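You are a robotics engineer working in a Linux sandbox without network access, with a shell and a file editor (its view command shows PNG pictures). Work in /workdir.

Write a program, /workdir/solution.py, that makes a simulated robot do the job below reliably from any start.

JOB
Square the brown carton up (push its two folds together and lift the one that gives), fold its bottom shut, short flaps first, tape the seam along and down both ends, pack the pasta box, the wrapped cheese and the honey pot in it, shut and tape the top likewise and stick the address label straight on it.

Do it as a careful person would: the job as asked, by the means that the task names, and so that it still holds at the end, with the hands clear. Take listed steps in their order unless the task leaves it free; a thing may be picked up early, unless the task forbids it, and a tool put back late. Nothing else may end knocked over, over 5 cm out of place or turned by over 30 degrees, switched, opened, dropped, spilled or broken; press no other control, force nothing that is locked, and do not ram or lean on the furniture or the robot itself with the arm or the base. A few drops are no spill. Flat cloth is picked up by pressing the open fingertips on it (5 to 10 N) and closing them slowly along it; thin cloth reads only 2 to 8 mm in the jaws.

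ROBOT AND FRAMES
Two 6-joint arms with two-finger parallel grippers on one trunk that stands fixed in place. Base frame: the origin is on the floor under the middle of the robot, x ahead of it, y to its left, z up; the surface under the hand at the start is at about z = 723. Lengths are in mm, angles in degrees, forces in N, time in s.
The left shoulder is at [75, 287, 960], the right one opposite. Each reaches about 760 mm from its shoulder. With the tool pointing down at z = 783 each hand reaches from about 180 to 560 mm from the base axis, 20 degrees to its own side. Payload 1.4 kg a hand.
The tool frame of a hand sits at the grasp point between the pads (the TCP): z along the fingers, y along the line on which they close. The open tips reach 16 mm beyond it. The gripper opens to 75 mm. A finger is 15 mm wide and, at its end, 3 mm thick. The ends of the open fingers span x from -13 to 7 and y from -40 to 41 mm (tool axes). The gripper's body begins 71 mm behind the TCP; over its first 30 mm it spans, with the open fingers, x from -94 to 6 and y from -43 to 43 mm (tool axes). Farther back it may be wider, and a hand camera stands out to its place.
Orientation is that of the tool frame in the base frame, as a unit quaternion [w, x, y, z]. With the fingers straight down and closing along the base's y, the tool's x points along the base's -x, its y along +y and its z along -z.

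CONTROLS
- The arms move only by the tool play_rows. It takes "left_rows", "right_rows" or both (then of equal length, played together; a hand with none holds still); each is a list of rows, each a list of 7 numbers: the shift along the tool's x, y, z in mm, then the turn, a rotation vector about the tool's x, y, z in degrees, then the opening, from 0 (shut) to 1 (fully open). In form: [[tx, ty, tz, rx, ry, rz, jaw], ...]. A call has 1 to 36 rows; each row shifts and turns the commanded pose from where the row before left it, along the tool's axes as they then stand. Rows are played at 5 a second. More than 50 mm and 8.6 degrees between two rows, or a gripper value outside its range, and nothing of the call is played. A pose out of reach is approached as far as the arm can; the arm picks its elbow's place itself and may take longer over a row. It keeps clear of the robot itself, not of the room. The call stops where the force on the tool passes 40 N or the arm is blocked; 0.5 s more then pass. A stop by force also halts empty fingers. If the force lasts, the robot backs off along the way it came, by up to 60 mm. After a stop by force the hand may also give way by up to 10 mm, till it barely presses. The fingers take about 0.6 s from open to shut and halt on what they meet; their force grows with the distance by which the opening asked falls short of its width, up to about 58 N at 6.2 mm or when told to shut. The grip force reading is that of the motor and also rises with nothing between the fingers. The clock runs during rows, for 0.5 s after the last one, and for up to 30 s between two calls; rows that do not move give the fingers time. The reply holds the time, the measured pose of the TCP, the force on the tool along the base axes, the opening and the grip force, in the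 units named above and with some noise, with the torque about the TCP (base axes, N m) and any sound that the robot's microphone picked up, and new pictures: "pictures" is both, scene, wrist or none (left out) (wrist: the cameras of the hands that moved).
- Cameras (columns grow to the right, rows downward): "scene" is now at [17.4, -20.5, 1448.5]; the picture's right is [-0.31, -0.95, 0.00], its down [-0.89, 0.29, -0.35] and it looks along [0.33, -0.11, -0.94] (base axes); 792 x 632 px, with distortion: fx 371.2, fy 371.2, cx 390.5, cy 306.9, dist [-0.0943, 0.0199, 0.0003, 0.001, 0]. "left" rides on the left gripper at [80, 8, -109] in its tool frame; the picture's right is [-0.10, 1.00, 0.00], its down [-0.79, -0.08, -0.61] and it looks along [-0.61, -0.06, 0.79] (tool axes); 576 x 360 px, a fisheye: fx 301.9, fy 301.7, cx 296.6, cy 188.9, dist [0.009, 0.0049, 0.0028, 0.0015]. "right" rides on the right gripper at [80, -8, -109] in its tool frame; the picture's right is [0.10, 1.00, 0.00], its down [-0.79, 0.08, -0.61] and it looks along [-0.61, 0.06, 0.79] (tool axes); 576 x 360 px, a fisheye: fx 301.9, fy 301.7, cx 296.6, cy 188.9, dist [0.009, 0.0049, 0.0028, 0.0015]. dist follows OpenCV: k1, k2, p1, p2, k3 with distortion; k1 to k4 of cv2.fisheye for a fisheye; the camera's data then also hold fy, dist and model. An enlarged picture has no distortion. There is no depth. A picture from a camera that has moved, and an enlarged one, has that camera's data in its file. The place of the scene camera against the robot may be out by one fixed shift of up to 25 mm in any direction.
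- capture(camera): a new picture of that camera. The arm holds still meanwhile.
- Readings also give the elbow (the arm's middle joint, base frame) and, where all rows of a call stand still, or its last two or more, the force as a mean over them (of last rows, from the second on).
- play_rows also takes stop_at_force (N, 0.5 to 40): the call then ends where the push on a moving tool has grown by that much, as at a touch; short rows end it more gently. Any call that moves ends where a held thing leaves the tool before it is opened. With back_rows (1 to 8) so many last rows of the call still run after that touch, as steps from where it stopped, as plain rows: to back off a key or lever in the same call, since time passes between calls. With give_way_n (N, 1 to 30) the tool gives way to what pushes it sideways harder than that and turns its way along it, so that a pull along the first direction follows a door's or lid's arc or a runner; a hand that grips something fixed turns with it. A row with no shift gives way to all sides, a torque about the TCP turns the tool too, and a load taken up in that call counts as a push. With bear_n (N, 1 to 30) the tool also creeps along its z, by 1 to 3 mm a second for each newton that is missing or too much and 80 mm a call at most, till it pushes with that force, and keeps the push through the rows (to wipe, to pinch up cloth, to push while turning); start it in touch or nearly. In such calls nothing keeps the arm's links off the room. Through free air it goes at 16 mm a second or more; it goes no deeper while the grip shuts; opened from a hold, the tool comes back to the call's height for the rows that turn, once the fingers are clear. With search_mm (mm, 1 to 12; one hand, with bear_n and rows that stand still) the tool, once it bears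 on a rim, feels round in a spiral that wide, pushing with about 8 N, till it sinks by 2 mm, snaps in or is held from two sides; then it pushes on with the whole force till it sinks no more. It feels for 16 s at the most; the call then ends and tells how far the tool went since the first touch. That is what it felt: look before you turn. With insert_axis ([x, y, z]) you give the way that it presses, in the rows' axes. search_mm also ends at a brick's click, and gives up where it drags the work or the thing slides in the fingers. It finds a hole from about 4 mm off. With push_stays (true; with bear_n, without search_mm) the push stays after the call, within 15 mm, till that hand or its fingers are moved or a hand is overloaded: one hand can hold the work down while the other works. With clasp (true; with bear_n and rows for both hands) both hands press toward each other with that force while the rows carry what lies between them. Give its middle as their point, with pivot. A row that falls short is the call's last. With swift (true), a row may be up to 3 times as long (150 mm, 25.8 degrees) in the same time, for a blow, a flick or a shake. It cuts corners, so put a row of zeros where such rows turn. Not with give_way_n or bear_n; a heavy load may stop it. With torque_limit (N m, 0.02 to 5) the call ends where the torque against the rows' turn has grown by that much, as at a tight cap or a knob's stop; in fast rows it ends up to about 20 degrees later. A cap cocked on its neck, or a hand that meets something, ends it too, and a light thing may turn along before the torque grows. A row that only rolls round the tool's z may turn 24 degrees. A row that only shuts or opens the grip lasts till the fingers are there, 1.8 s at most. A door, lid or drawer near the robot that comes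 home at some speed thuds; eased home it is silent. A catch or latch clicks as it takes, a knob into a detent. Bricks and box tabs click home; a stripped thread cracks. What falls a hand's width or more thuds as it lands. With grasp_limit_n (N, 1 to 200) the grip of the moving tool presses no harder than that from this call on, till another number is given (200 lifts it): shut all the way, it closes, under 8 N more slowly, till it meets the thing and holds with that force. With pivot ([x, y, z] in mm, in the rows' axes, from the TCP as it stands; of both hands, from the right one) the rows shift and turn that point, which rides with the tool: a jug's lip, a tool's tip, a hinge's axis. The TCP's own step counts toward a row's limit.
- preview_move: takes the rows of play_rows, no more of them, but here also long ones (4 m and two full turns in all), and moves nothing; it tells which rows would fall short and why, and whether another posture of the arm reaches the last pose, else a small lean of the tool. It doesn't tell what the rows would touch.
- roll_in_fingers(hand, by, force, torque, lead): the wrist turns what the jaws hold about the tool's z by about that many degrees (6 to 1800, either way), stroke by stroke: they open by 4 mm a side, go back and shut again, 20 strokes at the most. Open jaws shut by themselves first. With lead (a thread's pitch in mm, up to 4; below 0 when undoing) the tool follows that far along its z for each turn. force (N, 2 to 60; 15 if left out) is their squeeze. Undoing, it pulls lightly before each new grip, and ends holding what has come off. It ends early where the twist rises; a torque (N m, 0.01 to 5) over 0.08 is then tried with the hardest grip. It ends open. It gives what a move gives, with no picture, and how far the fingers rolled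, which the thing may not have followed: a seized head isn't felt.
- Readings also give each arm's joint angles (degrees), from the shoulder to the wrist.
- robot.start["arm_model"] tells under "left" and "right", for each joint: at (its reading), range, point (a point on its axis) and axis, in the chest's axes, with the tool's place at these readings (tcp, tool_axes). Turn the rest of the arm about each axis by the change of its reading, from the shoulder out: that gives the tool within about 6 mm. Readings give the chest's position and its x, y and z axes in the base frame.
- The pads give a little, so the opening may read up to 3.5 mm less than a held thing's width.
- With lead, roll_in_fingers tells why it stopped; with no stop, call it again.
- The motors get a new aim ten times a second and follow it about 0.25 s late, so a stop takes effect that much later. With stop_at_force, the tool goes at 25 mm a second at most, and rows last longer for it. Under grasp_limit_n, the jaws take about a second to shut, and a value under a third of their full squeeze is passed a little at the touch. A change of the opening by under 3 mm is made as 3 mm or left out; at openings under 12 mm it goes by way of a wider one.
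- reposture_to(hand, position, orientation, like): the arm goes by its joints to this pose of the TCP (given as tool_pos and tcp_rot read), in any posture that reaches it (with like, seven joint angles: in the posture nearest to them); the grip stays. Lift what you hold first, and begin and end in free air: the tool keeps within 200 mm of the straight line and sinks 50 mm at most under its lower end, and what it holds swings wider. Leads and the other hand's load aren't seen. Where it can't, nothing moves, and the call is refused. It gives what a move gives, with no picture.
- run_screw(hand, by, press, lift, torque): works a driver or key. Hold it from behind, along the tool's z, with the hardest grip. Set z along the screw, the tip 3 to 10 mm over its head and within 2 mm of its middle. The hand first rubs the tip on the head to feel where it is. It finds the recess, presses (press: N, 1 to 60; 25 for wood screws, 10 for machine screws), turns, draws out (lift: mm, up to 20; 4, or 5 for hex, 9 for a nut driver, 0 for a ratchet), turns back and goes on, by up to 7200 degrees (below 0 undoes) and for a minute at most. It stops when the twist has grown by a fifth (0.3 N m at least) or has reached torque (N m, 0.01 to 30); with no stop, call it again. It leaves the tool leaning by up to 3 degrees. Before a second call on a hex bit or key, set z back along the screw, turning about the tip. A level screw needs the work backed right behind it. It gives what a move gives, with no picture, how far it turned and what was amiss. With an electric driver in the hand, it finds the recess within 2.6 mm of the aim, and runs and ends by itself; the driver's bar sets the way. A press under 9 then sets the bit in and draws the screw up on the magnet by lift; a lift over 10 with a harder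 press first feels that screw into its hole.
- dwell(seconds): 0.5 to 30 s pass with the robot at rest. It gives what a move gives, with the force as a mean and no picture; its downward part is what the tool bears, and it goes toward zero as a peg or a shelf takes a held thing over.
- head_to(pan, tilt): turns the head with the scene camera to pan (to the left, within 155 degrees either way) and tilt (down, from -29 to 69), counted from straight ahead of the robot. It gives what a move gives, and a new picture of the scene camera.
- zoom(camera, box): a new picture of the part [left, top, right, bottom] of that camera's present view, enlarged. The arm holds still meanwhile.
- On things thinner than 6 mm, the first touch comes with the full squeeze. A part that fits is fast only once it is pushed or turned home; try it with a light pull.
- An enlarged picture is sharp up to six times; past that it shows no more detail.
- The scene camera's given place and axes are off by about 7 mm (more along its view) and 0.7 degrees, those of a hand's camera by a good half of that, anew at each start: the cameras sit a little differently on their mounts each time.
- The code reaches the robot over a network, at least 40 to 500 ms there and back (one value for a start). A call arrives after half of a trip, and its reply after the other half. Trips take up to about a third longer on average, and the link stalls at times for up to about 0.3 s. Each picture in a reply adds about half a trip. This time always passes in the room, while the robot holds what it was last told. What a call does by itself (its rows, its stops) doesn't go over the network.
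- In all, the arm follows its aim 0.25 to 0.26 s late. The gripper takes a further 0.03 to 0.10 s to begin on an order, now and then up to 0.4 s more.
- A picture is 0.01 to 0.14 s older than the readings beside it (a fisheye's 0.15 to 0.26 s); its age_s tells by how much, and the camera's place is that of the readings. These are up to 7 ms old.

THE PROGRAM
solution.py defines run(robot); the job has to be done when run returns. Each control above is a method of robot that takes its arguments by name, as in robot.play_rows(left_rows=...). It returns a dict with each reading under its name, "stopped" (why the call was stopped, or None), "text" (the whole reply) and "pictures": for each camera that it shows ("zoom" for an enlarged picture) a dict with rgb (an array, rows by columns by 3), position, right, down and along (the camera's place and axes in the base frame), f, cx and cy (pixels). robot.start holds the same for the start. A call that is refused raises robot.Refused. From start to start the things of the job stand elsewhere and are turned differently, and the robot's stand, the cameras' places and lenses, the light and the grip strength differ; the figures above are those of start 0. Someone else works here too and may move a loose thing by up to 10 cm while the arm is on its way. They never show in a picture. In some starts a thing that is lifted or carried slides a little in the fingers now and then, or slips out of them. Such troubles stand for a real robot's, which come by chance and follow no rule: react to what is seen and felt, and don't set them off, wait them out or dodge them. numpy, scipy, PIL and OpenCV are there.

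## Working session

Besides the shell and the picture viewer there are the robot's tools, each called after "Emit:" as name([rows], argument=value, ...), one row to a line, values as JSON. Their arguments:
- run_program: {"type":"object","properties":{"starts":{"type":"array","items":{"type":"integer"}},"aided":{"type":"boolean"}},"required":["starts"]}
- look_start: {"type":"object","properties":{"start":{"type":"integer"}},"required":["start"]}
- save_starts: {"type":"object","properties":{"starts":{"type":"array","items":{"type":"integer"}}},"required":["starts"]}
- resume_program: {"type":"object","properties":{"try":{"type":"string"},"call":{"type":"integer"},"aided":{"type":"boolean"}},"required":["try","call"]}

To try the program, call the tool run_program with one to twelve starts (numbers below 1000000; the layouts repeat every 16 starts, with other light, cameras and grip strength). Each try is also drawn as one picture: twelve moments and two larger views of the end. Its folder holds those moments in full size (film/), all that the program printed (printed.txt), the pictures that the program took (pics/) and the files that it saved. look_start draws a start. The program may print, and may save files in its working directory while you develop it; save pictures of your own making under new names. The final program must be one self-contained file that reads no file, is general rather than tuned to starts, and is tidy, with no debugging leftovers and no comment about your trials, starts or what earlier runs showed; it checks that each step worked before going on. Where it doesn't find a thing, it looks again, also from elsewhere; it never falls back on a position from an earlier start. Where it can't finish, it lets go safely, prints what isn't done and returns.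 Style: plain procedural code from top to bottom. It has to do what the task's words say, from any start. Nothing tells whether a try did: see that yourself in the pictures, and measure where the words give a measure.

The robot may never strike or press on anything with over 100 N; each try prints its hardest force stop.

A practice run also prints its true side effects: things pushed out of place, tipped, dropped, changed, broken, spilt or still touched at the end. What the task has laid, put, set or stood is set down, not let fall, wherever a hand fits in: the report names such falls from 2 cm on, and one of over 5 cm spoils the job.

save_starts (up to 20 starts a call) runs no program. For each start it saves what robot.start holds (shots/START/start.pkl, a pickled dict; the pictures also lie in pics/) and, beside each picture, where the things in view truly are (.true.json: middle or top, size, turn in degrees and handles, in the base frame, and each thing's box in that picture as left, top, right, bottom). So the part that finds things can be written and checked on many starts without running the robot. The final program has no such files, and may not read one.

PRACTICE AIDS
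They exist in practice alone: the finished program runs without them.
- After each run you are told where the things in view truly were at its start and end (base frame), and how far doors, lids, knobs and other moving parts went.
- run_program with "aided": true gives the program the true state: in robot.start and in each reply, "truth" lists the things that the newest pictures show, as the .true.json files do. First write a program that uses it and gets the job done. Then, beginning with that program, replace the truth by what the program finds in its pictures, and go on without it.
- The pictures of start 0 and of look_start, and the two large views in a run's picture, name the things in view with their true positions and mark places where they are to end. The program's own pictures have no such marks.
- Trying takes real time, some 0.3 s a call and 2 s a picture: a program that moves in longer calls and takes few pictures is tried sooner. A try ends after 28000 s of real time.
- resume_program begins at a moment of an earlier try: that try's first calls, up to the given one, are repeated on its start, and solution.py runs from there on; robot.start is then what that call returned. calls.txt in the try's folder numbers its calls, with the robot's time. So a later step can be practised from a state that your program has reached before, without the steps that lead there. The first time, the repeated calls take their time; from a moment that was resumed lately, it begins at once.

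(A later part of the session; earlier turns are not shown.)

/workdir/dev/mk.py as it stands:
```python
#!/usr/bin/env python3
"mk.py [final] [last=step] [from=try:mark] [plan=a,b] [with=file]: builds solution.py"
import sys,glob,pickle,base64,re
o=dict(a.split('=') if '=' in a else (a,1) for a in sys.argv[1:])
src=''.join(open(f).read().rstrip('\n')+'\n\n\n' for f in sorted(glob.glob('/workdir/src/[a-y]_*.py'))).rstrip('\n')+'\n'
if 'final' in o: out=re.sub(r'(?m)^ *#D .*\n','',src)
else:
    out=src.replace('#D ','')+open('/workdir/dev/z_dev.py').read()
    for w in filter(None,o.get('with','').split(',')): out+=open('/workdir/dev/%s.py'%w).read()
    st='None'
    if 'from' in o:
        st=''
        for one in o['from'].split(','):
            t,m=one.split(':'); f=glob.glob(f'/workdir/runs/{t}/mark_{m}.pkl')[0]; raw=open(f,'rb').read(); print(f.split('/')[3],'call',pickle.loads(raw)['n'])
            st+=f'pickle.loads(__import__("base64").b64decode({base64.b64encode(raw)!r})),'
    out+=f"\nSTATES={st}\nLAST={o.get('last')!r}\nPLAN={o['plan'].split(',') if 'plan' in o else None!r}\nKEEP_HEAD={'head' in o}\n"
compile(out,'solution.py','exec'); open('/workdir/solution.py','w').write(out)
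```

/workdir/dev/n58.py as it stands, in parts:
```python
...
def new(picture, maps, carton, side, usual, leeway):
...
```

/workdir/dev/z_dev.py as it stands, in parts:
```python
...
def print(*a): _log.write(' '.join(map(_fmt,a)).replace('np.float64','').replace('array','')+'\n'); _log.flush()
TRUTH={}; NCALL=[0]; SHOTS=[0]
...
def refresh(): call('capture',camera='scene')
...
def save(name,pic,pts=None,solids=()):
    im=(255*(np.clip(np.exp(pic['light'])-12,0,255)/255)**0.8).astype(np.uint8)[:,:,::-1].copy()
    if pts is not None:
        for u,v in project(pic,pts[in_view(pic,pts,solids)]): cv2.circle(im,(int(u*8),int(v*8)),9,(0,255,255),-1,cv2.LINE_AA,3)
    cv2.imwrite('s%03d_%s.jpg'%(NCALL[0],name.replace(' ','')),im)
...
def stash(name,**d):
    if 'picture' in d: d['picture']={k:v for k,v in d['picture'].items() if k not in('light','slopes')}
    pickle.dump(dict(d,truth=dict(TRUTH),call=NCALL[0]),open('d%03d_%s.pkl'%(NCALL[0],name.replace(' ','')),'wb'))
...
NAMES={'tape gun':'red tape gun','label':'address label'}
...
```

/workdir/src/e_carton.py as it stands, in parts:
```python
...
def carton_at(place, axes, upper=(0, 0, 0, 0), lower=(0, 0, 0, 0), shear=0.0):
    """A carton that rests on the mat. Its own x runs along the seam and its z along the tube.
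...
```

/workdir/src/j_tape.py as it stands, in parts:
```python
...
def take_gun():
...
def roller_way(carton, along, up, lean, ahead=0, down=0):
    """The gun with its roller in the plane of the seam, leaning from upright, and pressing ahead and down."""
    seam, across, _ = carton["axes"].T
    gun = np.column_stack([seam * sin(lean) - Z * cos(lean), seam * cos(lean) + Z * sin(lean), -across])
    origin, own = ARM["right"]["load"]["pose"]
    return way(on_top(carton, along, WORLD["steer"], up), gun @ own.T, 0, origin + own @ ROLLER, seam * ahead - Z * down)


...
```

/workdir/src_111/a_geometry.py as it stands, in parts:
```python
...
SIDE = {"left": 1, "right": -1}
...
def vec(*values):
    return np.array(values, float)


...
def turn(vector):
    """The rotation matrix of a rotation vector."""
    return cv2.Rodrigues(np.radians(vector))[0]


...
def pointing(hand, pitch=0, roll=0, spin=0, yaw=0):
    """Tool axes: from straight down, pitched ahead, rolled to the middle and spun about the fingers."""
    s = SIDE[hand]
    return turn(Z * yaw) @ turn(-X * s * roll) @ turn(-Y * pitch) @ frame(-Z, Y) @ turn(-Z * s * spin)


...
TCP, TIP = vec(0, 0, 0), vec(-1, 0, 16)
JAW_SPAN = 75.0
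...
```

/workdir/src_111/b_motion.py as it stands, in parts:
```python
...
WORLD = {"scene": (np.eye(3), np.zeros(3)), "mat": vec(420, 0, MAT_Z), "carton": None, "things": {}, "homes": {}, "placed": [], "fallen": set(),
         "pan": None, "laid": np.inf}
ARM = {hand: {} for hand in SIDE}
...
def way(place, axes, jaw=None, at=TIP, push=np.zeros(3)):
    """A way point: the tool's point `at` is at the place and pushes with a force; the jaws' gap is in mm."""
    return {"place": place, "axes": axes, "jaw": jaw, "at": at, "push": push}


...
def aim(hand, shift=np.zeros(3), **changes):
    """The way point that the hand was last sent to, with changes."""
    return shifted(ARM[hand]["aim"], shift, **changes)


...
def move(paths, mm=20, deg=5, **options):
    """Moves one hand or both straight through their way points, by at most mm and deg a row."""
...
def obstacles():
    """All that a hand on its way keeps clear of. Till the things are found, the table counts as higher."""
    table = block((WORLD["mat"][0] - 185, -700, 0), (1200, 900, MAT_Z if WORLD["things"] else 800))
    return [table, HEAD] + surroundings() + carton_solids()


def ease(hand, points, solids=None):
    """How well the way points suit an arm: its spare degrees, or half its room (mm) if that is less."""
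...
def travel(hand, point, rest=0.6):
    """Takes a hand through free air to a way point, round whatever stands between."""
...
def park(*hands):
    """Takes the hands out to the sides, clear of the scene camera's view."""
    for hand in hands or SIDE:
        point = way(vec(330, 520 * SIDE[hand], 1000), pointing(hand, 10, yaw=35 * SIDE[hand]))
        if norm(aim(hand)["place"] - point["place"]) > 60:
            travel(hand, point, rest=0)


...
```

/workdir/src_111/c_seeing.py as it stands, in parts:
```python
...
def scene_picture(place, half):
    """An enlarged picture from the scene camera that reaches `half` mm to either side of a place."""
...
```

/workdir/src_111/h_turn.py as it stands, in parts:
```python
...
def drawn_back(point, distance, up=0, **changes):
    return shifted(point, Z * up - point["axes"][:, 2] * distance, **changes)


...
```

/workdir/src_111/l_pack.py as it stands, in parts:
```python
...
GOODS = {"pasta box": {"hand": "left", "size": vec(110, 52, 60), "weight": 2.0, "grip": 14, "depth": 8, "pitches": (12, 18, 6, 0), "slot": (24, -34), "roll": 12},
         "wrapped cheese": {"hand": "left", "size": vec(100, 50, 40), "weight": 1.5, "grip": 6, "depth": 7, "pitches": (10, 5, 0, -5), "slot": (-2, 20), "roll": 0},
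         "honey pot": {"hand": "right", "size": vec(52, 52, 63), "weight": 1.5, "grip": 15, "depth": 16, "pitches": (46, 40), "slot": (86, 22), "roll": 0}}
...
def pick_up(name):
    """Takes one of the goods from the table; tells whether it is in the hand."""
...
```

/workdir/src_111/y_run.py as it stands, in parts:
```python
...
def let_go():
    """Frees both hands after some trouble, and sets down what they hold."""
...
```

```bash
cd /workdir && for r in 102_start12 102_start27 104_start38 104_start32; do ls runs/$r/*fail.jpg | xargs -n1 basename | tr '\n' ' '; echo; done; python3 - <<'E'
from PIL import Image
import glob
ims=[]
for r in ('102_start12','102_start27','104_start38'):
    im=Image.open(f'/workdir/runs/{r}/film.png').convert('RGB').crop((70,600,570,1000)).resize((750,600),Image.LANCZOS); ims.append(im.point(lambda v:int(255*(v/255)**0.7)))
im=Image.open(sorted(glob.glob('/workdir/runs/104_start32/s92*fail.jpg'))[0]).resize((750,600)); ims.append(im)
o=Image.new('RGB',(1500,1200))
for i,im in enumerate(ims): o.paste(im,(750*(i%2),600*(i//2)))
o.save('/workdir/pics/m.png')
E
grep -B12 -A3 "lost its hold" runs/104_start38/log.txt | cut -c1-200 | head -24;  grep -B8 -A2 "RETRY tape_seam 579" runs/102_start12/log.txt | cut -c1-200; grep -B6 -A8 "RETRY tape_seam 925" runs/104_start32/log.txt | cut -c1-200
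```

```text
s581_fail.jpg s599_fail.jpg s614_fail.jpg s629_fail.jpg 
s1095_fail.jpg s1451_fail.jpg s552_fail.jpg s720_fail.jpg 
s277_fail.jpg s294_fail.jpg s309_fail.jpg s324_fail.jpg s339_fail.jpg 
s1269_fail.jpg s185_fail.jpg s245_fail.jpg s304_fail.jpg s364_fail.jpg s477_fail.jpg s510_fail.jpg s761_fail.jpg s927_fail.jpg 
  corner #249 -113 read [-115.   -1.    6.] true [-113.   -2.    9.] rip 15 0 | [518.  48. 854.] yaw 13 90 B 98 99 91 91 T -0 -0 -0 2
  corner #251 -118 read [-120.    1.    6.] true [-116.   -0.   10.] rip 15 0 | [518.  48. 854.] yaw 13 90 B 98 100 91 91 T -0 -0 -0 2
  corner #253 -123 read [-134.    2.   -1.] true [-141.   -2.  -11.] rip 15 0 | [518.  48. 854.] yaw 13 90 B 98 100 91 91 T 3 -0 -0 2
  corner #255 -128 read [-147.   -3.  -16.] true [-144.   -6.  -14.] rip 15 0 | [518.  48. 854.] yaw 13 90 B 98 100 91 91 T 3 -0 -0 2
  wall #258 -20 read [-127.   -3.   -8.] true [-137.    4.  -15.] rip 16 0 | [518.  48. 854.] yaw 13 90 B 98 100 91 91 T 3 -0 -0 2
  wall #260 -32 read [-127.    1.  -17.] true [-137.    7.  -23.] rip 17 0 | [518.  48. 854.] yaw 13 90 B 98 100 91 91 T 3 -0 -0 2
  wall #262 -44 read [-127.    3.  -28.] true [-137.    9.  -35.] rip 17 0 | [518.  48. 854.] yaw 13 90 B 98 100 91 91 T 3 -0 -0 2
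  wall #264 -56 read [-126.    3.  -38.] true [-138.    9.  -45.] rip 18 0 | [518.  48. 854.] yaw 13 90 B 98 100 91 91 T 3 -0 -0 2
  cut #266 44 read [-117.    5.  -34.] true [-138.   10.  -45.] rip 18 0 | [518.  48. 854.] yaw 13 90 B 98 100 91 91 T 3 -0 -0 2
  TEXT 267 heard: snap
  cut #268 38 read [-118.    6.  -34.] true [-138.   10.  -43.] rip 18 1 | [518.  48. 854.] yaw 13 90 B 98 100 91 91 T 3 -0 -0 2
  TEXT 274 heard: thud | stopped in row 8 (right hand): the held thing left the tool; the commanded pose is now the measured one
RETRY tape_seam 275 the right hand has lost its hold
  fail #276 | [511.  58. 854.] yaw 13 wall 90 B 98 100 91 91 T 3 0 2 1
Trouble while tape_bottom: the right hand has lost its hold.
  carton #282 [516.  66. 855.] yaw 8 sh -0 [92. 92. 90. 90.] 0.68 0.68 c1.00 | [511.  58. 854.] yaw 13 wall 90 B 98 100 91 91 T 3 0 2 1
  tape 43 44 44 44 43 44 44 44 44 44 40 40 45 45 43 42 41 42 31 -1 -2 -0 -1 -0
  saw tape gu 3 [ 312. -186.] 5 err [ 4. -1.] -24 0.28 0.43 118
  wall #560 11 -42.0 18 read [ 92.   4. -57.] true [133.  59. -45.] rip 15 1 | [426.  27. 776.] yaw 14 88 B 90 90 90 90 T 98 90 90 90
  wall #562 11 -32.5 18 read [ 94.   4. -45.] true [134.  58. -33.] rip 15 1 | [426.  27. 776.] yaw 14 88 B 90 90 90 90 T 98 90 90 90
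  wall #564 11 -23.0 18 read [ 93.   3. -34.] true [133.  59. -22.] rip 15 1 | [426.  27. 776.] yaw 14 88 B 90 90 90 90 T 98 90 90 90
  wall #566 11 -13.5 18 read [100.   4. -22.] true [133.  62. -10.] rip 15 1 | [426.  27. 776.] yaw 14 88 B 90 90 90 90 T 98 90 90 90
  wall #568 11 -4.0 18 read [66. 24. -0.] true [73. 89. 14.] rip 15 1 | [426.  27. 776.] yaw 14 88 B 90 90 90 90 T 98 90 90 90
  inhand -9.0 0.06 21.3 ('true', ([44.3, -0.9, -4.6]), ([-68.9,  16.6,  63. ]))
  wall #577 14 -42.0 18 read [ 76.  -2. -58.] true [133.  54. -47.] rip 15 1 | [426.  27. 776.] yaw 14 88 B 90 90 90 90 T 98 90 90 90
  TEXT 578 stopped in row 4 (right hand): the held thing left the tool; the commanded pose is now the measured one
RETRY tape_seam 579 the right hand has lost its hold
  fail #580 | [426.  27. 776.] yaw 14 wall 88 B 90 90 90 90 T 98 90 90 90
Trouble while tape_top: the right hand has lost its hold.
MARK fold_top 911 t 2291 20:15
  saw tape gu 1 [ 273. -438.] 0 err [ 6. -2.] 1 0.86 0.81 118
  saw tape gu 0 [ 272. -439.] 0 err [ 5. -3.] 1 0.59 0.75 80
     shift [-1.4 -0.2  0. ]
  inhand 1.0 0.57 21.8 ('true', ([ 38.2,   2.3, -25.7]), ([-81.3,  16.4,  47. ]))
  TEXT 924 stopped in row 7 (right hand): the held thing left the tool; the commanded pose is now the measured one
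RETRY tape_seam 925 the right hand has lost its hold
  fail #926 | [403. -20. 776.] yaw 10 wall 90 B 90 90 90 90 T 99 88 53 52
Trouble while tape_top: the right hand has lost its hold.
  carton #932 [407. -21. 776.] yaw 10 sh 0 [87. 96. 54. 50.] 0.76 0.76 c1.00 | [403. -20. 776.] yaw 10 wall 90 B 90 90 90 90 T 99 88 53 52
  saw tape gu 1 [ 281. -459.] 5 err [ 5. -2.] 1 0.85 0.76 118
  saw tape gu 0 [ 280. -460.] 5 err [ 4. -3.] 1 0.60 0.83 76
     shift [-1.1 -0.1  0. ]
  inhand 0.5 0.56 21.8 ('true', ([ 38.1,   1.8, -25.5]), ([-81.2,  17.1,  47. ]))
  inhand 0.5 0.53 21.8 ('true', ([ 37.3,   0.9, -25.2]), ([-80.2,  16.6,  47.5]))
```

View /workdir/pics/m.png

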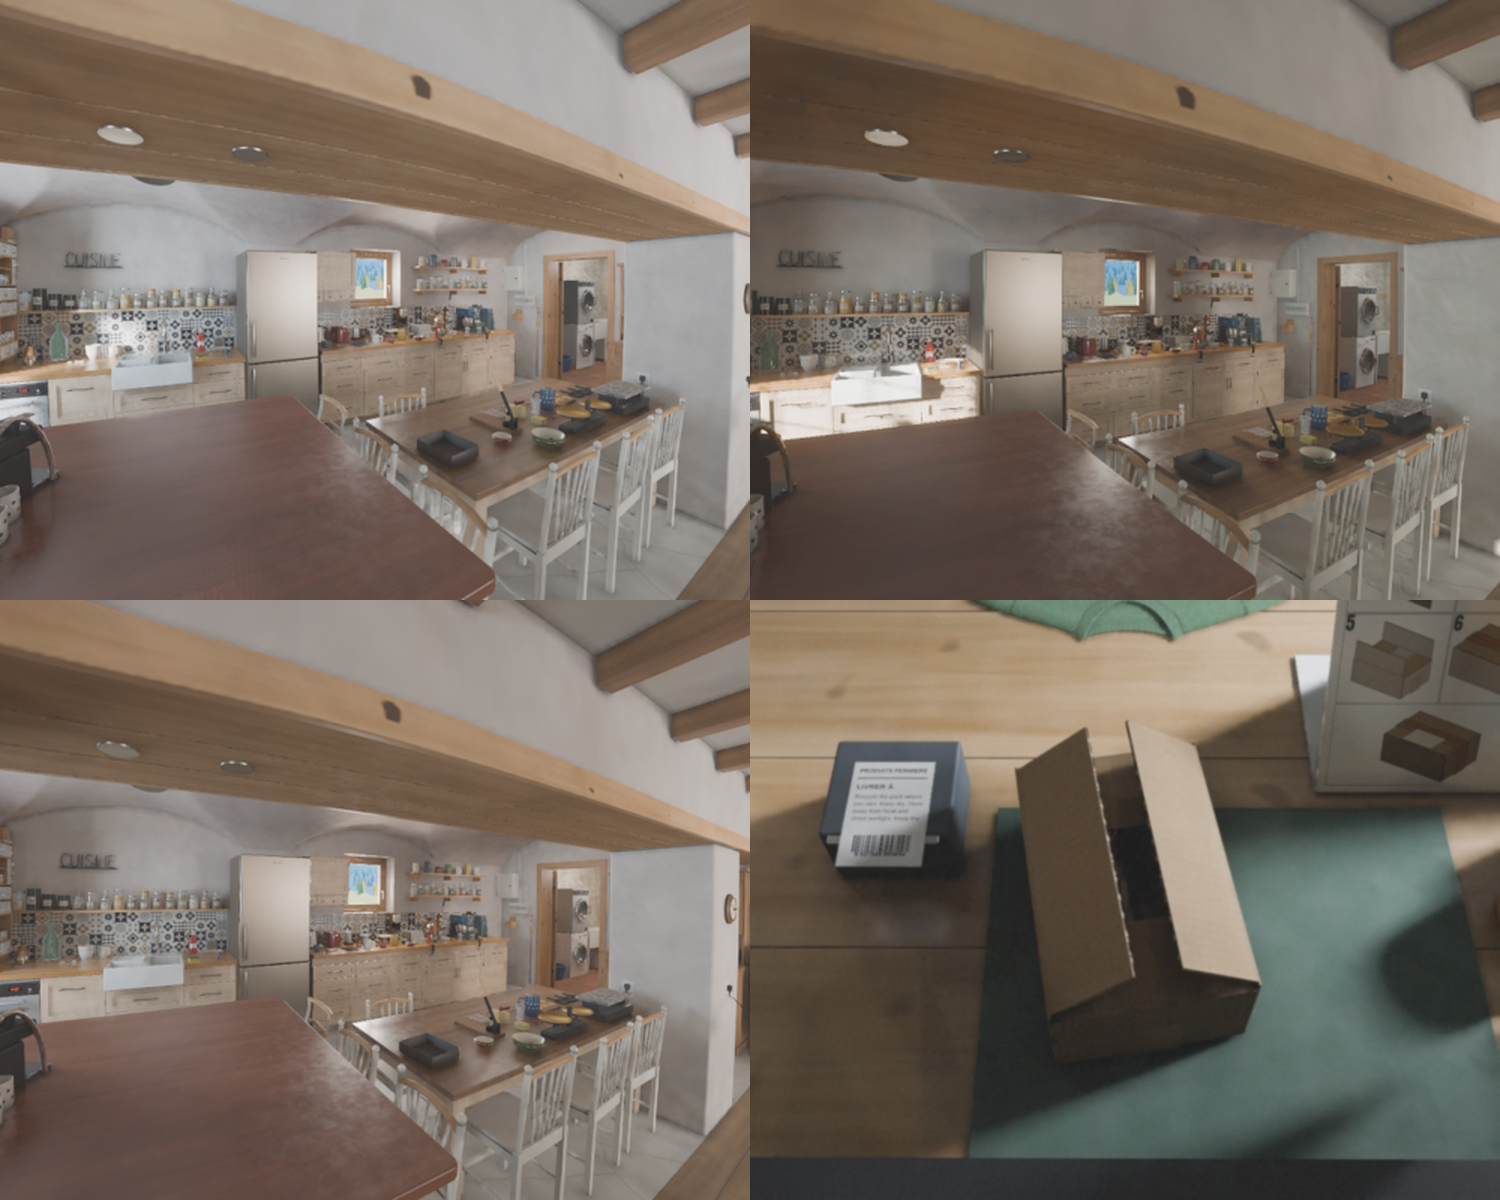

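```bash
cd /workdir && python3 - <<'E'
from PIL import Image
import glob
ims=[Image.open('/workdir/runs/'+f).resize((600,480)).point(lambda v:int(255*(v/255)**0.8)) for f in ('102_start12/s599_fail.jpg','102_start27/s1095_fail.jpg','104_start38/s294_fail.jpg')]
o=Image.new('RGB',(1800,480))
for i,im in enumerate(ims): o.paste(im,(600*i,0))
o.save('/workdir/pics/m.png')
E
```

```text
(no output)
```

View /workdir/pics/m.png

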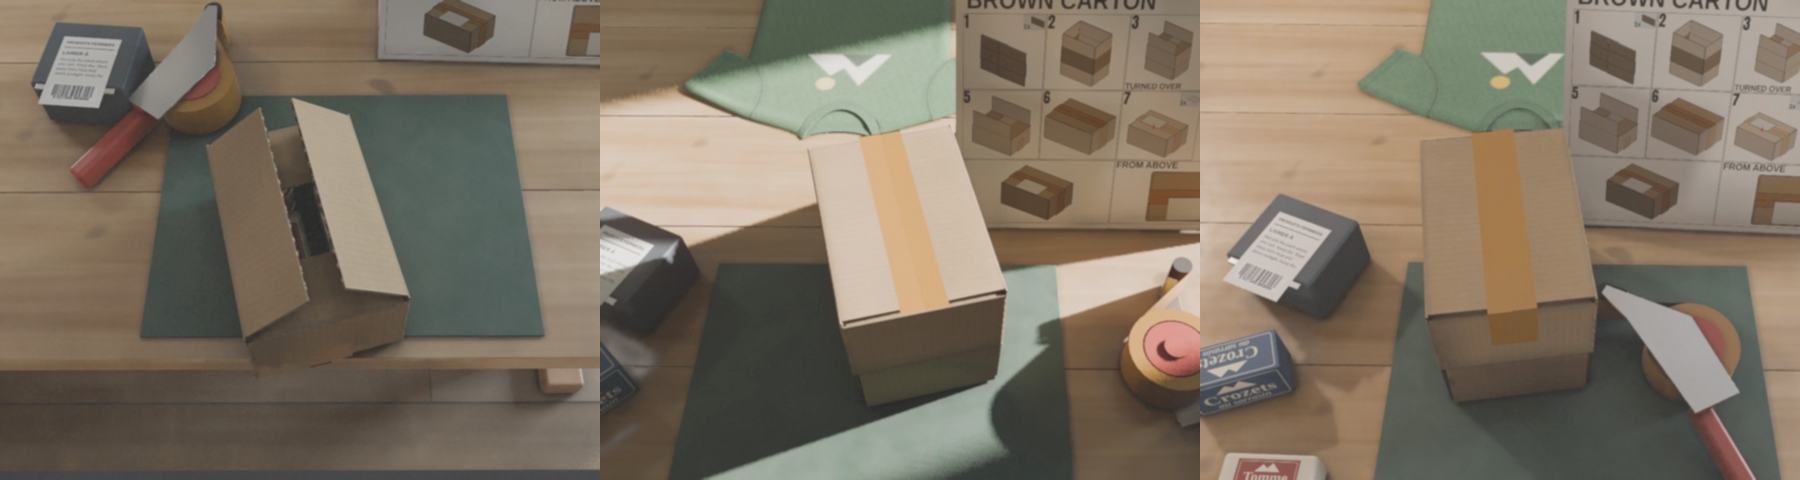

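```bash
cd /workdir && cat > dev/x10.py <<'E'

def drop(hand,point):
    travel(hand,point); name=ARM[hand]['load']['name']; move({hand:[aim(hand,jaw=JAW_SPAN)]},rest=1.5); ARM[hand]['load']=None; WORLD['fallen'].add(name)
    move({hand:[drawn_back(aim(hand),40,30)]}); park()
    refresh(); print('dropped',name,{k:v for k,v in TRUTH[NAMES.get(name,name)].items() if k in('centre','yaw','tilt','size','handles','foot_top_z')})
def probe():
    seed=int(WORLD['things']['honey pot']['place'][0]*7); dice=np.random.default_rng(seed); kind=seed%3
    for name in list(GOODS)+['tape gun']:
      try:
        if name=='tape gun':
            take_gun(); c=carton_at(WORLD['mat']+vec(-20,-120,0),turn(Z*dice.uniform(-10,40))); WORLD['steer']=0
            pt=roller_way(c,20,-100+dice.uniform(0,60),dice.uniform(35,55)); pt['axes']=turn(X*dice.uniform(-10,30))@pt['axes']
            drop('right',pt); continue
        hand=GOODS[name]['hand']
        if not any(pick_up(name) for _ in range(3)): continue
        L=ARM[hand]['load']; L.pop('up'); home=WORLD['homes'][name]['place']; kind+=1
        best=None
        for _ in range(30):
            tilt=[turn(dice.normal(size=3)*15),turn(-X*SIDE[hand]*dice.uniform(60,80)),turn(-Y*dice.uniform(55,80)*(1 if name=='pasta box' else -1))][kind%3]
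            pl=home+vec(dice.uniform(0,30),dice.uniform(-20,20),dice.uniform(90,170))
            w=way(pl,turn(Z*dice.uniform(-40,40))@tilt@pointing(hand,GOODS[name]['pitches'][0]),0,TCP); e=ease(hand,[w],obstacles())
            if best is None or e>best[0]: best=(e,w)
            if e>4: break
        drop(hand,best[1])
      except Trouble as t: print('TR',name,t); let_go()
    park(); refresh(); pics={}
    for name in list(GOODS)+['tape gun']:
        e=TRUTH[NAMES.get(name,name)]; P=vec(*e['centre'])
        for half in (400,110 if name!='tape gun' else 230):
            p=scene_picture(P,half); stash('fallen'+name[:3]+str(half),picture=p,mat=WORLD['mat'])
            if half<400: save(name[:3],p)
E
python3 dev/mk.py plan=calibrate,survey,probe with=x10 head
```

```text
(no output)
```

Emit:
run_program(starts=[0,1,2,3,4,5,6,7,8,10,12,15], aided=true)

```text
start 0: the program ran to its end; ended at 309 s after 178 calls; force stops 1, the hardest at 48 N; side effects: parcel pasta was dropped, not set down; parcel honey was dropped, not set down; pasta box was let fall 9 cm into its place; honey pot was let fall 6 cm into its place; picture: runs/113_start0/film.png
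truly, at the start (base frame, mm): pasta box middle [340.0, 210.0, 750.0], turned -87.0 degrees; brown carton inside top [310.0, -35.0, 806.0], turned -90.0 degrees; wrapped cheese middle [230.0, 200.0, 740.0], turned -147.0 degrees; honey pot middle [317.0, -559.0, 751.0], turned -86.0 degrees; address label middle [480.0, 200.0, 795.0], turned -90.0 degrees; brown carton back wall middle [355.0, -195.0, 734.0], turned to 178.0 degrees (shut 90.0, open 0.0); brown carton back bottom flap middle [264.0, -195.0, 734.0], turned to 0.0 degrees (shut 90.0, open 0.0); brown carton front bottom flap middle [264.0, -35.0, 725.0], turned to 0.0 degrees (shut 90.0, open 0.0); brown carton left wall middle [355.0, 5.0, 731.0], turned to 2.0 degrees (shut 90.0, open 0.0); brown carton left bottom flap middle [268.0, 5.0, 731.0], turned to 0.0 degrees (shut 90.0, open 0.0); brown carton back top flap middle [446.0, -195.0, 734.0], turned to 0.0 degrees (shut 90.0, open 0.0); brown carton front top flap middle [446.0, -35.0, 725.0], turned to 0.0 degrees (shut 90.0, open 0.0); brown carton left top flap middle [442.0, 5.0, 731.0], turned to 0.0 degrees (shut 90.0, open 0.0); label feeder middle [506.0, 200.0, 757.0], turned -90.0 degrees; red tape gun middle [358.0, -420.0, 749.0], turned 0.0 degrees
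truly, at the end (base frame, mm): brown carton middle [355.0, -35.0, 725.0], turned -90.0 degrees; pasta box middle [347.0, 196.0, 775.0], turned 144.0 degrees; brown carton inside top [310.0, -35.0, 806.0], turned -90.0 degrees; wrapped cheese middle [256.0, 166.0, 740.0], turned -149.0 degrees; honey pot middle [234.0, -521.0, 751.0], turned -88.0 degrees; address label middle [480.0, 200.0, 795.0], turned -90.0 degrees; red tape gun middle [358.0, -421.0, 749.0], turned 1.0 degrees; carton leaflet middle [649.0, -425.0, 853.0], turned -90.0 degrees; brown carton right wall middle [355.0, -235.0, 728.0], turned to 2.0 degrees (shut 90.0, open 0.0); brown carton right bottom flap middle [267.0, -235.0, 728.0], turned to -0.0 degrees (shut 90.0, open 0.0); brown carton right top flap middle [442.0, -235.0, 728.0], turned to -0.0 degrees (shut 90.0, open 0.0); brown carton back wall middle [355.0, -195.0, 734.0], turned to 178.0 degrees (shut 90.0, open 0.0); brown carton back bottom flap middle [264.0, -195.0, 734.0], turned to 0.0 degrees (shut 90.0, open 0.0); brown carton back top flap middle [446.0, -195.0, 734.0], turned to 0.0 degrees (shut 90.0, open 0.0)
truly, parts that move: brown carton back wall turns from 90 (shut) to 0 (open) degrees: 178 at the start, 178 to 178 on the way, 178 at the end; brown carton back bottom flap turns from 90 (shut) to 0 (open) degrees: 0 at the start, 0 to 0 on the way, 0 at the end; brown carton front bottom flap turns from 90 (shut) to 0 (open) degrees: 0 at the start, 0 to 0 on the way, 0 at the end; brown carton left wall turns from 90 (shut) to 0 (open) degrees: 2 at the start, 2 to 2 on the way, 2 at the end; brown carton left bottom flap turns from 90 (shut) to 0 (open) degrees: 0 at the start, 0 to 0 on the way, 0 at the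 end; brown carton back top flap turns from 90 (shut) to 0 (open) degrees: 0 at the start, 0 to 0 on the way, 0 at the end; brown carton front top flap turns from 90 (shut) to 0 (open) degrees: 0 at the start, 0 to 0 on the way, 0 at the end; brown carton left top flap turns from 90 (shut) to 0 (open) degrees: 0 at the start, 0 to 0 on the way, 0 at the end

start 1: the program ran to its end; ended at 288 s after 179 calls; force stops 0; side effects: parcel pasta was dropped, not set down; parcel cheese was dropped, not set down; pasta box was let fall 9 cm into its place; wrapped cheese was let fall 6 cm into its place; honey pot was let fall 4 cm into its place; picture: runs/113_start1/film.png
truly, at the start (base frame, mm): brown carton middle [347.0, -33.0, 725.0], turned -71.0 degrees; pasta box middle [466.0, 378.0, 750.0], turned -25.0 degrees; brown carton inside top [305.0, -48.0, 806.0], turned -71.0 degrees; wrapped cheese middle [313.0, 285.0, 740.0], turned -74.0 degrees; honey pot middle [277.0, -519.0, 751.0], turned 102.0 degrees; address label middle [634.0, 184.0, 795.0], turned -87.0 degrees; brown carton front bottom flap middle [261.0, -63.0, 725.0], turned to 0.0 degrees (shut 90.0, open 0.0); brown carton back bottom flap middle [314.0, -214.0, 734.0], turned to 0.0 degrees (shut 90.0, open 0.0); brown carton back wall middle [400.0, -184.0, 734.0], turned to 178.0 degrees (shut 90.0, open 0.0); brown carton left bottom flap middle [251.0, -24.0, 731.0], turned to 0.0 degrees (shut 90.0, open 0.0); brown carton left wall middle [334.0, 5.0, 731.0], turned to 2.0 degrees (shut 90.0, open 0.0); brown carton front top flap middle [433.0, -3.0, 725.0], turned to 0.0 degrees (shut 90.0, open 0.0); brown carton back top flap middle [486.0, -154.0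, 734.0], turned to 0.0 degrees (shut 90.0, open 0.0); brown carton left top flap middle [416.0, 34.0, 731.0], turned to 0.0 degrees (shut 90.0, open 0.0); red tape gun middle [406.0, -376.0, 749.0], turned 0.0 degrees; label feeder middle [660.0, 185.0, 757.0], turned -87.0 degrees
truly, at the end (base frame, mm): brown carton middle [347.0, -33.0, 725.0], turned -71.0 degrees; pasta box middle [486.0, 350.0, 750.0], turned 23.0 degrees; brown carton inside top [305.0, -48.0, 806.0], turned -71.0 degrees; wrapped cheese middle [301.0, 245.0, 740.0], turned 46.0 degrees; honey pot middle [297.0, -553.0, 751.0], turned 123.0 degrees; address label middle [634.0, 184.0, 795.0], turned -87.0 degrees; brown carton right bottom flap middle [331.0, -250.0, 728.0], turned to 0.3 degrees (shut 90.0, open 0.0); brown carton back bottom flap middle [314.0, -214.0, 734.0], turned to -0.0 degrees (shut 90.0, open 0.0); brown carton right wall middle [413.0, -221.0, 728.0], turned to 2.0 degrees (shut 90.0, open 0.0); brown carton back wall middle [400.0, -183.0, 734.0], turned to 178.0 degrees (shut 90.0, open 0.0)
truly, parts that move: brown carton front bottom flap turns from 90 (shut) to 0 (open) degrees: 0 at the start, 0 to 0.5 on the way, 0.5 at the end; brown carton back bottom flap turns from 90 (shut) to 0 (open) degrees: 0 at the start, 0 to 0 on the way, -0 at the end; brown carton back wall turns from 90 (shut) to 0 (open) degrees: 178 at the start, 178 to 178 on the way, 178 at the end; brown carton left bottom flap turns from 90 (shut) to 0 (open) degrees: 0 at the start, -0.2 to 0 on the way, -0.2 at the end; brown carton left wall turns from 90 (shut) to 0 (open) degrees: 2 at the start, 2 to 2 on the way, 2 at the end; brown carton front top flap turns from 90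 (shut) to 0 (open) degrees: 0 at the start, 0 to 0 on the way, 0 at the end; brown carton back top flap turns from 90 (shut) to 0 (open) degrees: 0 at the start, 0 to 0.1 on the way, 0.1 at the end; brown carton left top flap turns from 90 (shut) to 0 (open) degrees: 0 at the start, 0 to 0 on the way, 0 at the end

start 2: the program ran to its end; ended at 325 s after 178 calls; force stops 0; side effects: parcel cheese was dropped, not set down; pasta box was let fall 5 cm into its place; wrapped cheese was let fall 12 cm into its place; honey pot was let fall 4 cm into its place; picture: runs/113_start2/film.png
truly, at the start (base frame, mm): pasta box middle [483.0, 317.0, 750.0], turned 14.0 degrees; brown carton inside top [503.0, 112.0, 806.0], turned -116.0 degrees; wrapped cheese middle [380.0, 429.0, 740.0], turned -72.0 degrees; honey pot middle [539.0, -402.0, 751.0], turned 1.0 degrees; address label middle [729.0, 291.0, 795.0], turned -79.0 degrees; brown carton right bottom flap middle [378.0, -50.0, 728.0], turned to -0.0 degrees (shut 90.0, open 0.0); brown carton back bottom flap middle [392.0, -12.0, 734.0], turned to 0.0 degrees (shut 90.0, open 0.0); brown carton left bottom flap middle [482.0, 166.0, 731.0], turned to 0.0 degrees (shut 90.0, open 0.0); brown carton back wall middle [474.0, -52.0, 734.0], turned to 178.0 degrees (shut 90.0, open 0.0); brown carton front bottom flap middle [461.0, 132.0, 725.0], turned to 0.0 degrees (shut 90.0, open 0.0); brown carton left wall middle [561.0, 128.0, 731.0], turned to 2.0 degrees (shut 90.0, open 0.0); brown carton back top flap middle [556.0, -91.0, 734.0], turned to 0.0 degrees (shut 90.0, open 0.0); red tape gun middle [519.0, -293.0, 749.0], turned -1.0 degrees; brown carton left top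 flap middle [639.0, 90.0, 731.0], turned to 0.0 degrees (shut 90.0, open 0.0); brown carton front top flap middle [626.0, 53.0, 725.0], turned to 0.0 degrees (shut 90.0, open 0.0)
truly, at the end (base frame, mm): pasta box middle [491.0, 326.0, 750.0], turned 32.0 degrees; brown carton inside top [503.0, 112.0, 806.0], turned -116.0 degrees; wrapped cheese middle [410.0, 498.0, 740.0], turned 34.0 degrees; honey pot middle [478.0, -386.0, 746.0], turned 120.0 degrees; address label middle [729.0, 291.0, 795.0], turned -79.0 degrees; red tape gun middle [523.0, -303.0, 749.0], turned 4.0 degrees
truly, parts that move: brown carton right bottom flap turns from 90 (shut) to 0 (open) degrees: -0 at the start, -0 to -0 on the way, -0 at the end; brown carton back bottom flap turns from 90 (shut) to 0 (open) degrees: 0 at the start, 0 to 0 on the way, 0 at the end; brown carton left bottom flap turns from 90 (shut) to 0 (open) degrees: 0 at the start, 0 to 0 on the way, 0 at the end; brown carton back wall turns from 90 (shut) to 0 (open) degrees: 178 at the start, 178 to 178 on the way, 178 at the end; brown carton front bottom flap turns from 90 (shut) to 0 (open) degrees: 0 at the start, 0 to 0 on the way, 0 at the end; brown carton left wall turns from 90 (shut) to 0 (open) degrees: 2 at the start, 2 to 2 on the way, 2 at the end; brown carton back top flap turns from 90 (shut) to 0 (open) degrees: 0 at the start, 0 to 0 on the way, 0 at the end; brown carton left top flap turns from 90 (shut) to 0 (open) degrees: 0 at the start, 0 to 0 on the way, 0 at the end

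start 3: the program ran to its end; ended at 293 s after 163 calls; force stops 0; side effects: parcel pasta was dropped, not set down; parcel cheese was dropped, not set down; parcel honey was dropped, not set down; pasta box was let fall 9 cm into its place; wrapped cheese was let fall 6 cm into its place; honey pot was let fall 11 cm into its place; picture: runs/113_start3/film.png
truly, at the start (base frame, mm): pasta box middle [571.0, 416.0, 750.0], turned 106.0 degrees; brown carton inside top [462.0, 145.0, 806.0], turned -100.0 degrees; wrapped cheese middle [368.0, 443.0, 740.0], turned 52.0 degrees; honey pot middle [415.0, -389.0, 751.0], turned -172.0 degrees; address label middle [760.0, 306.0, 795.0], turned -84.0 degrees; brown carton back bottom flap middle [388.0, -4.0, 734.0], turned to 0.0 degrees (shut 90.0, open 0.0); brown carton left bottom flap middle [428.0, 192.0, 731.0], turned to 0.0 degrees (shut 90.0, open 0.0); brown carton back wall middle [478.0, -20.0, 734.0], turned to 178.0 degrees (shut 90.0, open 0.0); brown carton front bottom flap middle [417.0, 153.0, 725.0], turned to 0.0 degrees (shut 90.0, open 0.0); brown carton left wall middle [514.0, 176.0, 731.0], turned to 2.0 degrees (shut 90.0, open 0.0); brown carton back top flap middle [568.0, -37.0, 734.0], turned to 0.0 degrees (shut 90.0, open 0.0); red tape gun middle [524.0, -251.0, 749.0], turned -4.0 degrees; brown carton front top flap middle [596.0, 121.0, 725.0], turned to 0.0 degrees (shut 90.0, open 0.0); brown carton left top flap middle [600.0, 161.0, 731.0], turned to 0.0 degrees (shut 90.0, open 0.0)
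truly, at the end (base frame, mm): brown carton middle [505.0, 138.0, 729.0], turned -100.0 degrees; pasta box middle [588.0, 365.0, 750.0], turned 27.0 degrees; brown carton inside top [460.0, 143.0, 811.0], turned -100.0 degrees; wrapped cheese middle [348.0, 459.0, 740.0], turned -36.0 degrees; honey pot middle [466.0, -422.0, 751.0], turned 180.0 degrees; address label middle [760.0, 306.0, 795.0], turned -84.0 degrees; brown carton left bottom flap middle [425.0, 192.0, 737.0], turned to -0.4 degrees (shut 90.0, open 0.0)
truly, parts that move: brown carton back bottom flap turns from 90 (shut) to 0 (open) degrees: 0 at the start, 0 to 0.2 on the way, 0.2 at the end; brown carton left bottom flap turns from 90 (shut) to 0 (open) degrees: 0 at the start, -0.4 to 0 on the way, -0.4 at the end; brown carton back wall turns from 90 (shut) to 0 (open) degrees: 178 at the start, 178 to 178 on the way, 178 at the end; brown carton front bottom flap turns from 90 (shut) to 0 (open) degrees: 0 at the start, 0 to 0.7 on the way, 0.7 at the end; brown carton left wall turns from 90 (shut) to 0 (open) degrees: 2 at the start, 2 to 2 on the way, 2 at the end; brown carton back top flap turns from 90 (shut) to 0 (open) degrees: 0 at the start, 0 to 0 on the way, 0 at the end; brown carton front top flap turns from 90 (shut) to 0 (open) degrees: 0 at the start, 0 to 0.2 on the way, 0.2 at the end; brown carton left top flap turns from 90 (shut) to 0 (open) degrees: 0 at the start, 0 to 0 on the way, 0 at the end

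start 4: the program ran to its end; ended at 313 s after 173 calls; force stops 0; side effects: parcel pasta was dropped, not set down; parcel cheese was dropped, not set down; parcel honey was dropped, not set down; pasta box was let fall 5 cm into its place; wrapped cheese was let fall 6 cm into its place; honey pot was let fall 7 cm into its place; picture: runs/113_start4/film.png
truly, at the start (base frame, mm): brown carton middle [381.0, -36.0, 725.0], turned -99.0 degrees; pasta box middle [370.0, 260.0, 750.0], turned -82.0 degrees; brown carton inside top [337.0, -29.0, 806.0], turned -99.0 degrees; wrapped cheese middle [320.0, 405.0, 740.0], turned -13.0 degrees; honey pot middle [408.0, -543.0, 751.0], turned -33.0 degrees; address label middle [562.0, 274.0, 795.0], turned -70.0 degrees; brown carton front bottom flap middle [291.0, -22.0, 725.0], turned to 0.0 degrees (shut 90.0, open 0.0); brown carton back bottom flap middle [267.0, -180.0, 734.0], turned to 0.0 degrees (shut 90.0, open 0.0); brown carton back wall middle [357.0, -194.0, 734.0], turned to 178.0 degrees (shut 90.0, open 0.0); brown carton left bottom flap middle [301.0, 17.0, 731.0], turned to 0.0 degrees (shut 90.0, open 0.0); brown carton left wall middle [387.0, 4.0, 731.0], turned to 2.0 degrees (shut 90.0, open 0.0); brown carton front top flap middle [471.0, -50.0, 725.0], turned to 0.0 degrees (shut 90.0, open 0.0); brown carton back top flap middle [447.0, -208.0, 734.0], turned to 0.0 degrees (shut 90.0, open 0.0); brown carton left top flap middle [474.0, -9.0, 731.0], turned to 0.0 degrees (shut 90.0, open 0.0); label feeder middle [586.0, 283.0, 757.0], turned -70.0 degrees; red tape gun middle [398.0, -394.0, 749.0], turned 9.0 degrees
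truly, at the end (base frame, mm): brown carton middle [381.0, -35.0, 725.0], turned -99.0 degrees; pasta box middle [393.0, 292.0, 750.0], turned -7.0 degrees; brown carton inside top [337.0, -29.0, 807.0], turned -99.0 degrees; wrapped cheese middle [365.0, 381.0, 740.0], turned 34.0 degrees; honey pot middle [438.0, -542.0, 746.0], turned -70.0 degrees; address label middle [562.0, 274.0, 795.0], turned -70.0 degrees; red tape gun middle [418.0, -296.0, 773.0], turned 57.0 degrees; brown carton right wall middle [351.0, -233.0, 727.0], turned to 2.0 degrees (shut 90.0, open 0.0); brown carton right top flap middle [438.0, -246.0, 727.0], turned to -0.0 degrees (shut 90.0, open 0.0); brown carton right bottom flap middle [265.0, -220.0, 727.0], turned to 0.0 degrees (shut 90.0, open 0.0); brown carton back wall middle [357.0, -193.0, 734.0], turned to 178.0 degrees (shut 90.0, open 0.0); brown carton back top flap middle [447.0, -207.0, 734.0], turned to 0.4 degrees (shut 90.0, open 0.0); label feeder middle [586.0, 283.0, 757.0], turned -70.0 degrees; brown carton back bottom flap middle [267.0, -180.0, 734.0], turned to 0.3 degrees (shut 90.0, open 0.0)
truly, parts that move: brown carton front bottom flap turns from 90 (shut) to 0 (open) degrees: 0 at the start, 0 to 0.1 on the way, 0.1 at the end; brown carton back bottom flap turns from 90 (shut) to 0 (open) degrees: 0 at the start, 0 to 0.3 on the way, 0.3 at the end; brown carton back wall turns from 90 (shut) to 0 (open) degrees: 178 at the start, 178 to 178 on the way, 178 at the end; brown carton left bottom flap turns from 90 (shut) to 0 (open) degrees: 0 at the start, 0 to 0 on the way, 0 at the end; brown carton left wall turns from 90 (shut) to 0 (open) degrees: 2 at the start, 2 to 2 on the way, 2 at the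 end; brown carton front top flap turns from 90 (shut) to 0 (open) degrees: 0 at the start, 0 to 0.1 on the way, 0.1 at the end; brown carton back top flap turns from 90 (shut) to 0 (open) degrees: 0 at the start, 0 to 0.5 on the way, 0.4 at the end; brown carton left top flap turns from 90 (shut) to 0 (open) degrees: 0 at the start, 0 to 0 on the way, 0 at the end

start 5: the program ran to its end; ended at 306 s after 176 calls; force stops 0; side effects: parcel pasta was dropped, not set down; parcel honey was dropped, not set down; pasta box was let fall 6 cm into its place; honey pot was let fall 7 cm into its place; picture: runs/113_start5/film.png
truly, at the start (base frame, mm): brown carton middle [347.0, 25.0, 725.0], turned -69.0 degrees; pasta box middle [386.0, 386.0, 750.0], turned -60.0 degrees; brown carton inside top [306.0, 9.0, 806.0], turned -69.0 degrees; wrapped cheese middle [281.0, 316.0, 740.0], turned -72.0 degrees; honey pot middle [280.0, -481.0, 751.0], turned 53.0 degrees; address label middle [569.0, 312.0, 795.0], turned -81.0 degrees; brown carton front bottom flap middle [262.0, -8.0, 725.0], turned to 0.0 degrees (shut 90.0, open 0.0); brown carton left bottom flap middle [251.0, 30.0, 731.0], turned to 0.0 degrees (shut 90.0, open 0.0); brown carton back bottom flap middle [321.0, -157.0, 734.0], turned to 0.0 degrees (shut 90.0, open 0.0); brown carton left top flap middle [414.0, 94.0, 731.0], turned to 0.0 degrees (shut 90.0, open 0.0); brown carton left wall middle [333.0, 62.0, 731.0], turned to 2.0 degrees (shut 90.0, open 0.0); brown carton back wall middle [406.0, -124.0, 734.0], turned to 178.0 degrees (shut 90.0, open 0.0); brown carton front top flap middle [432.0, 58.0, 725.0], turned to 0.0 degrees (shut 90.0, open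 0.0); brown carton back top flap middle [491.0, -90.0, 734.0], turned to 0.0 degrees (shut 90.0, open 0.0); label feeder middle [595.0, 316.0, 757.0], turned -81.0 degrees; red tape gun middle [411.0, -343.0, 749.0], turned -4.0 degrees
truly, at the end (base frame, mm): brown carton middle [345.0, 27.0, 729.0], turned -67.0 degrees; pasta box middle [443.0, 293.0, 750.0], turned -4.0 degrees; brown carton inside top [305.0, 7.0, 811.0], turned -67.0 degrees; wrapped cheese middle [288.0, 316.0, 740.0], turned -72.0 degrees; honey pot middle [318.0, -467.0, 746.0], turned 129.0 degrees; address label middle [569.0, 312.0, 795.0], turned -81.0 degrees; red tape gun middle [314.0, -235.0, 761.0], turned 161.0 degrees; label feeder middle [595.0, 316.0, 757.0], turned -81.0 degrees; brown carton right bottom flap middle [342.0, -192.0, 725.0], turned to -0.0 degrees (shut 90.0, open 0.0)
truly, parts that move: brown carton front bottom flap turns from 90 (shut) to 0 (open) degrees: 0 at the start, 0 to 0.4 on the way, 0.4 at the end; brown carton left bottom flap turns from 90 (shut) to 0 (open) degrees: 0 at the start, -0.7 to 0 on the way, -0.7 at the end; brown carton back bottom flap turns from 90 (shut) to 0 (open) degrees: 0 at the start, 0 to 0.5 on the way, 0.5 at the end; brown carton left top flap turns from 90 (shut) to 0 (open) degrees: 0 at the start, 0 to 0.1 on the way, 0.1 at the end; brown carton left wall turns from 90 (shut) to 0 (open) degrees: 2 at the start, 2 to 2 on the way, 2 at the end; brown carton back wall turns from 90 (shut) to 0 (open) degrees: 178 at the start, 178 to 178 on the way, 178 at the end; brown carton front top flap turns from 90 (shut) to 0 (open) degrees: 0 at the start, 0 to 0 on the way, 0 at the end; brown carton back top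 flap turns from 90 (shut) to 0 (open) degrees: 0 at the start, 0 to 0.1 on the way, 0.1 at the end

start 6: the program ran to its end; ended at 284 s after 178 calls; force stops 0; side effects: parcel pasta was dropped, not set down; parcel cheese was dropped, not set down; parcel honey was dropped, not set down; pasta box was let fall 9 cm into its place; wrapped cheese was let fall 10 cm into its place; honey pot was let fall 6 cm into its place; picture: runs/113_start6/film.png
truly, at the start (base frame, mm): brown carton middle [367.0, 33.0, 725.0], turned -83.0 degrees; pasta box middle [402.0, 379.0, 750.0], turned 109.0 degrees; brown carton inside top [323.0, 27.0, 806.0], turned -83.0 degrees; wrapped cheese middle [277.0, 313.0, 740.0], turned -92.0 degrees; honey pot middle [313.0, -483.0, 751.0], turned 83.0 degrees; address label middle [539.0, 347.0, 795.0], turned -113.0 degrees; brown carton back bottom flap middle [295.0, -137.0, 734.0], turned to 0.0 degrees (shut 90.0, open 0.0); brown carton front bottom flap middle [277.0, 22.0, 725.0], turned to 0.0 degrees (shut 90.0, open 0.0); brown carton left bottom flap middle [276.0, 62.0, 731.0], turned to 0.0 degrees (shut 90.0, open 0.0); brown carton back wall middle [386.0, -126.0, 734.0], turned to 178.0 degrees (shut 90.0, open 0.0); brown carton left wall middle [362.0, 72.0, 731.0], turned to 2.0 degrees (shut 90.0, open 0.0); brown carton back top flap middle [477.0, -115.0, 734.0], turned to 0.0 degrees (shut 90.0, open 0.0); brown carton front top flap middle [458.0, 43.0, 725.0], turned to 0.0 degrees (shut 90.0, open 0.0); brown carton left top flap middle [449.0, 83.0, 731.0], turned to 0.0 degrees (shut 90.0, open 0.0); red tape gun middle [418.0, -326.0, 749.0], turned -1.0 degrees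; label feeder middle [563.0, 337.0, 757.0], turned -113.0 degrees
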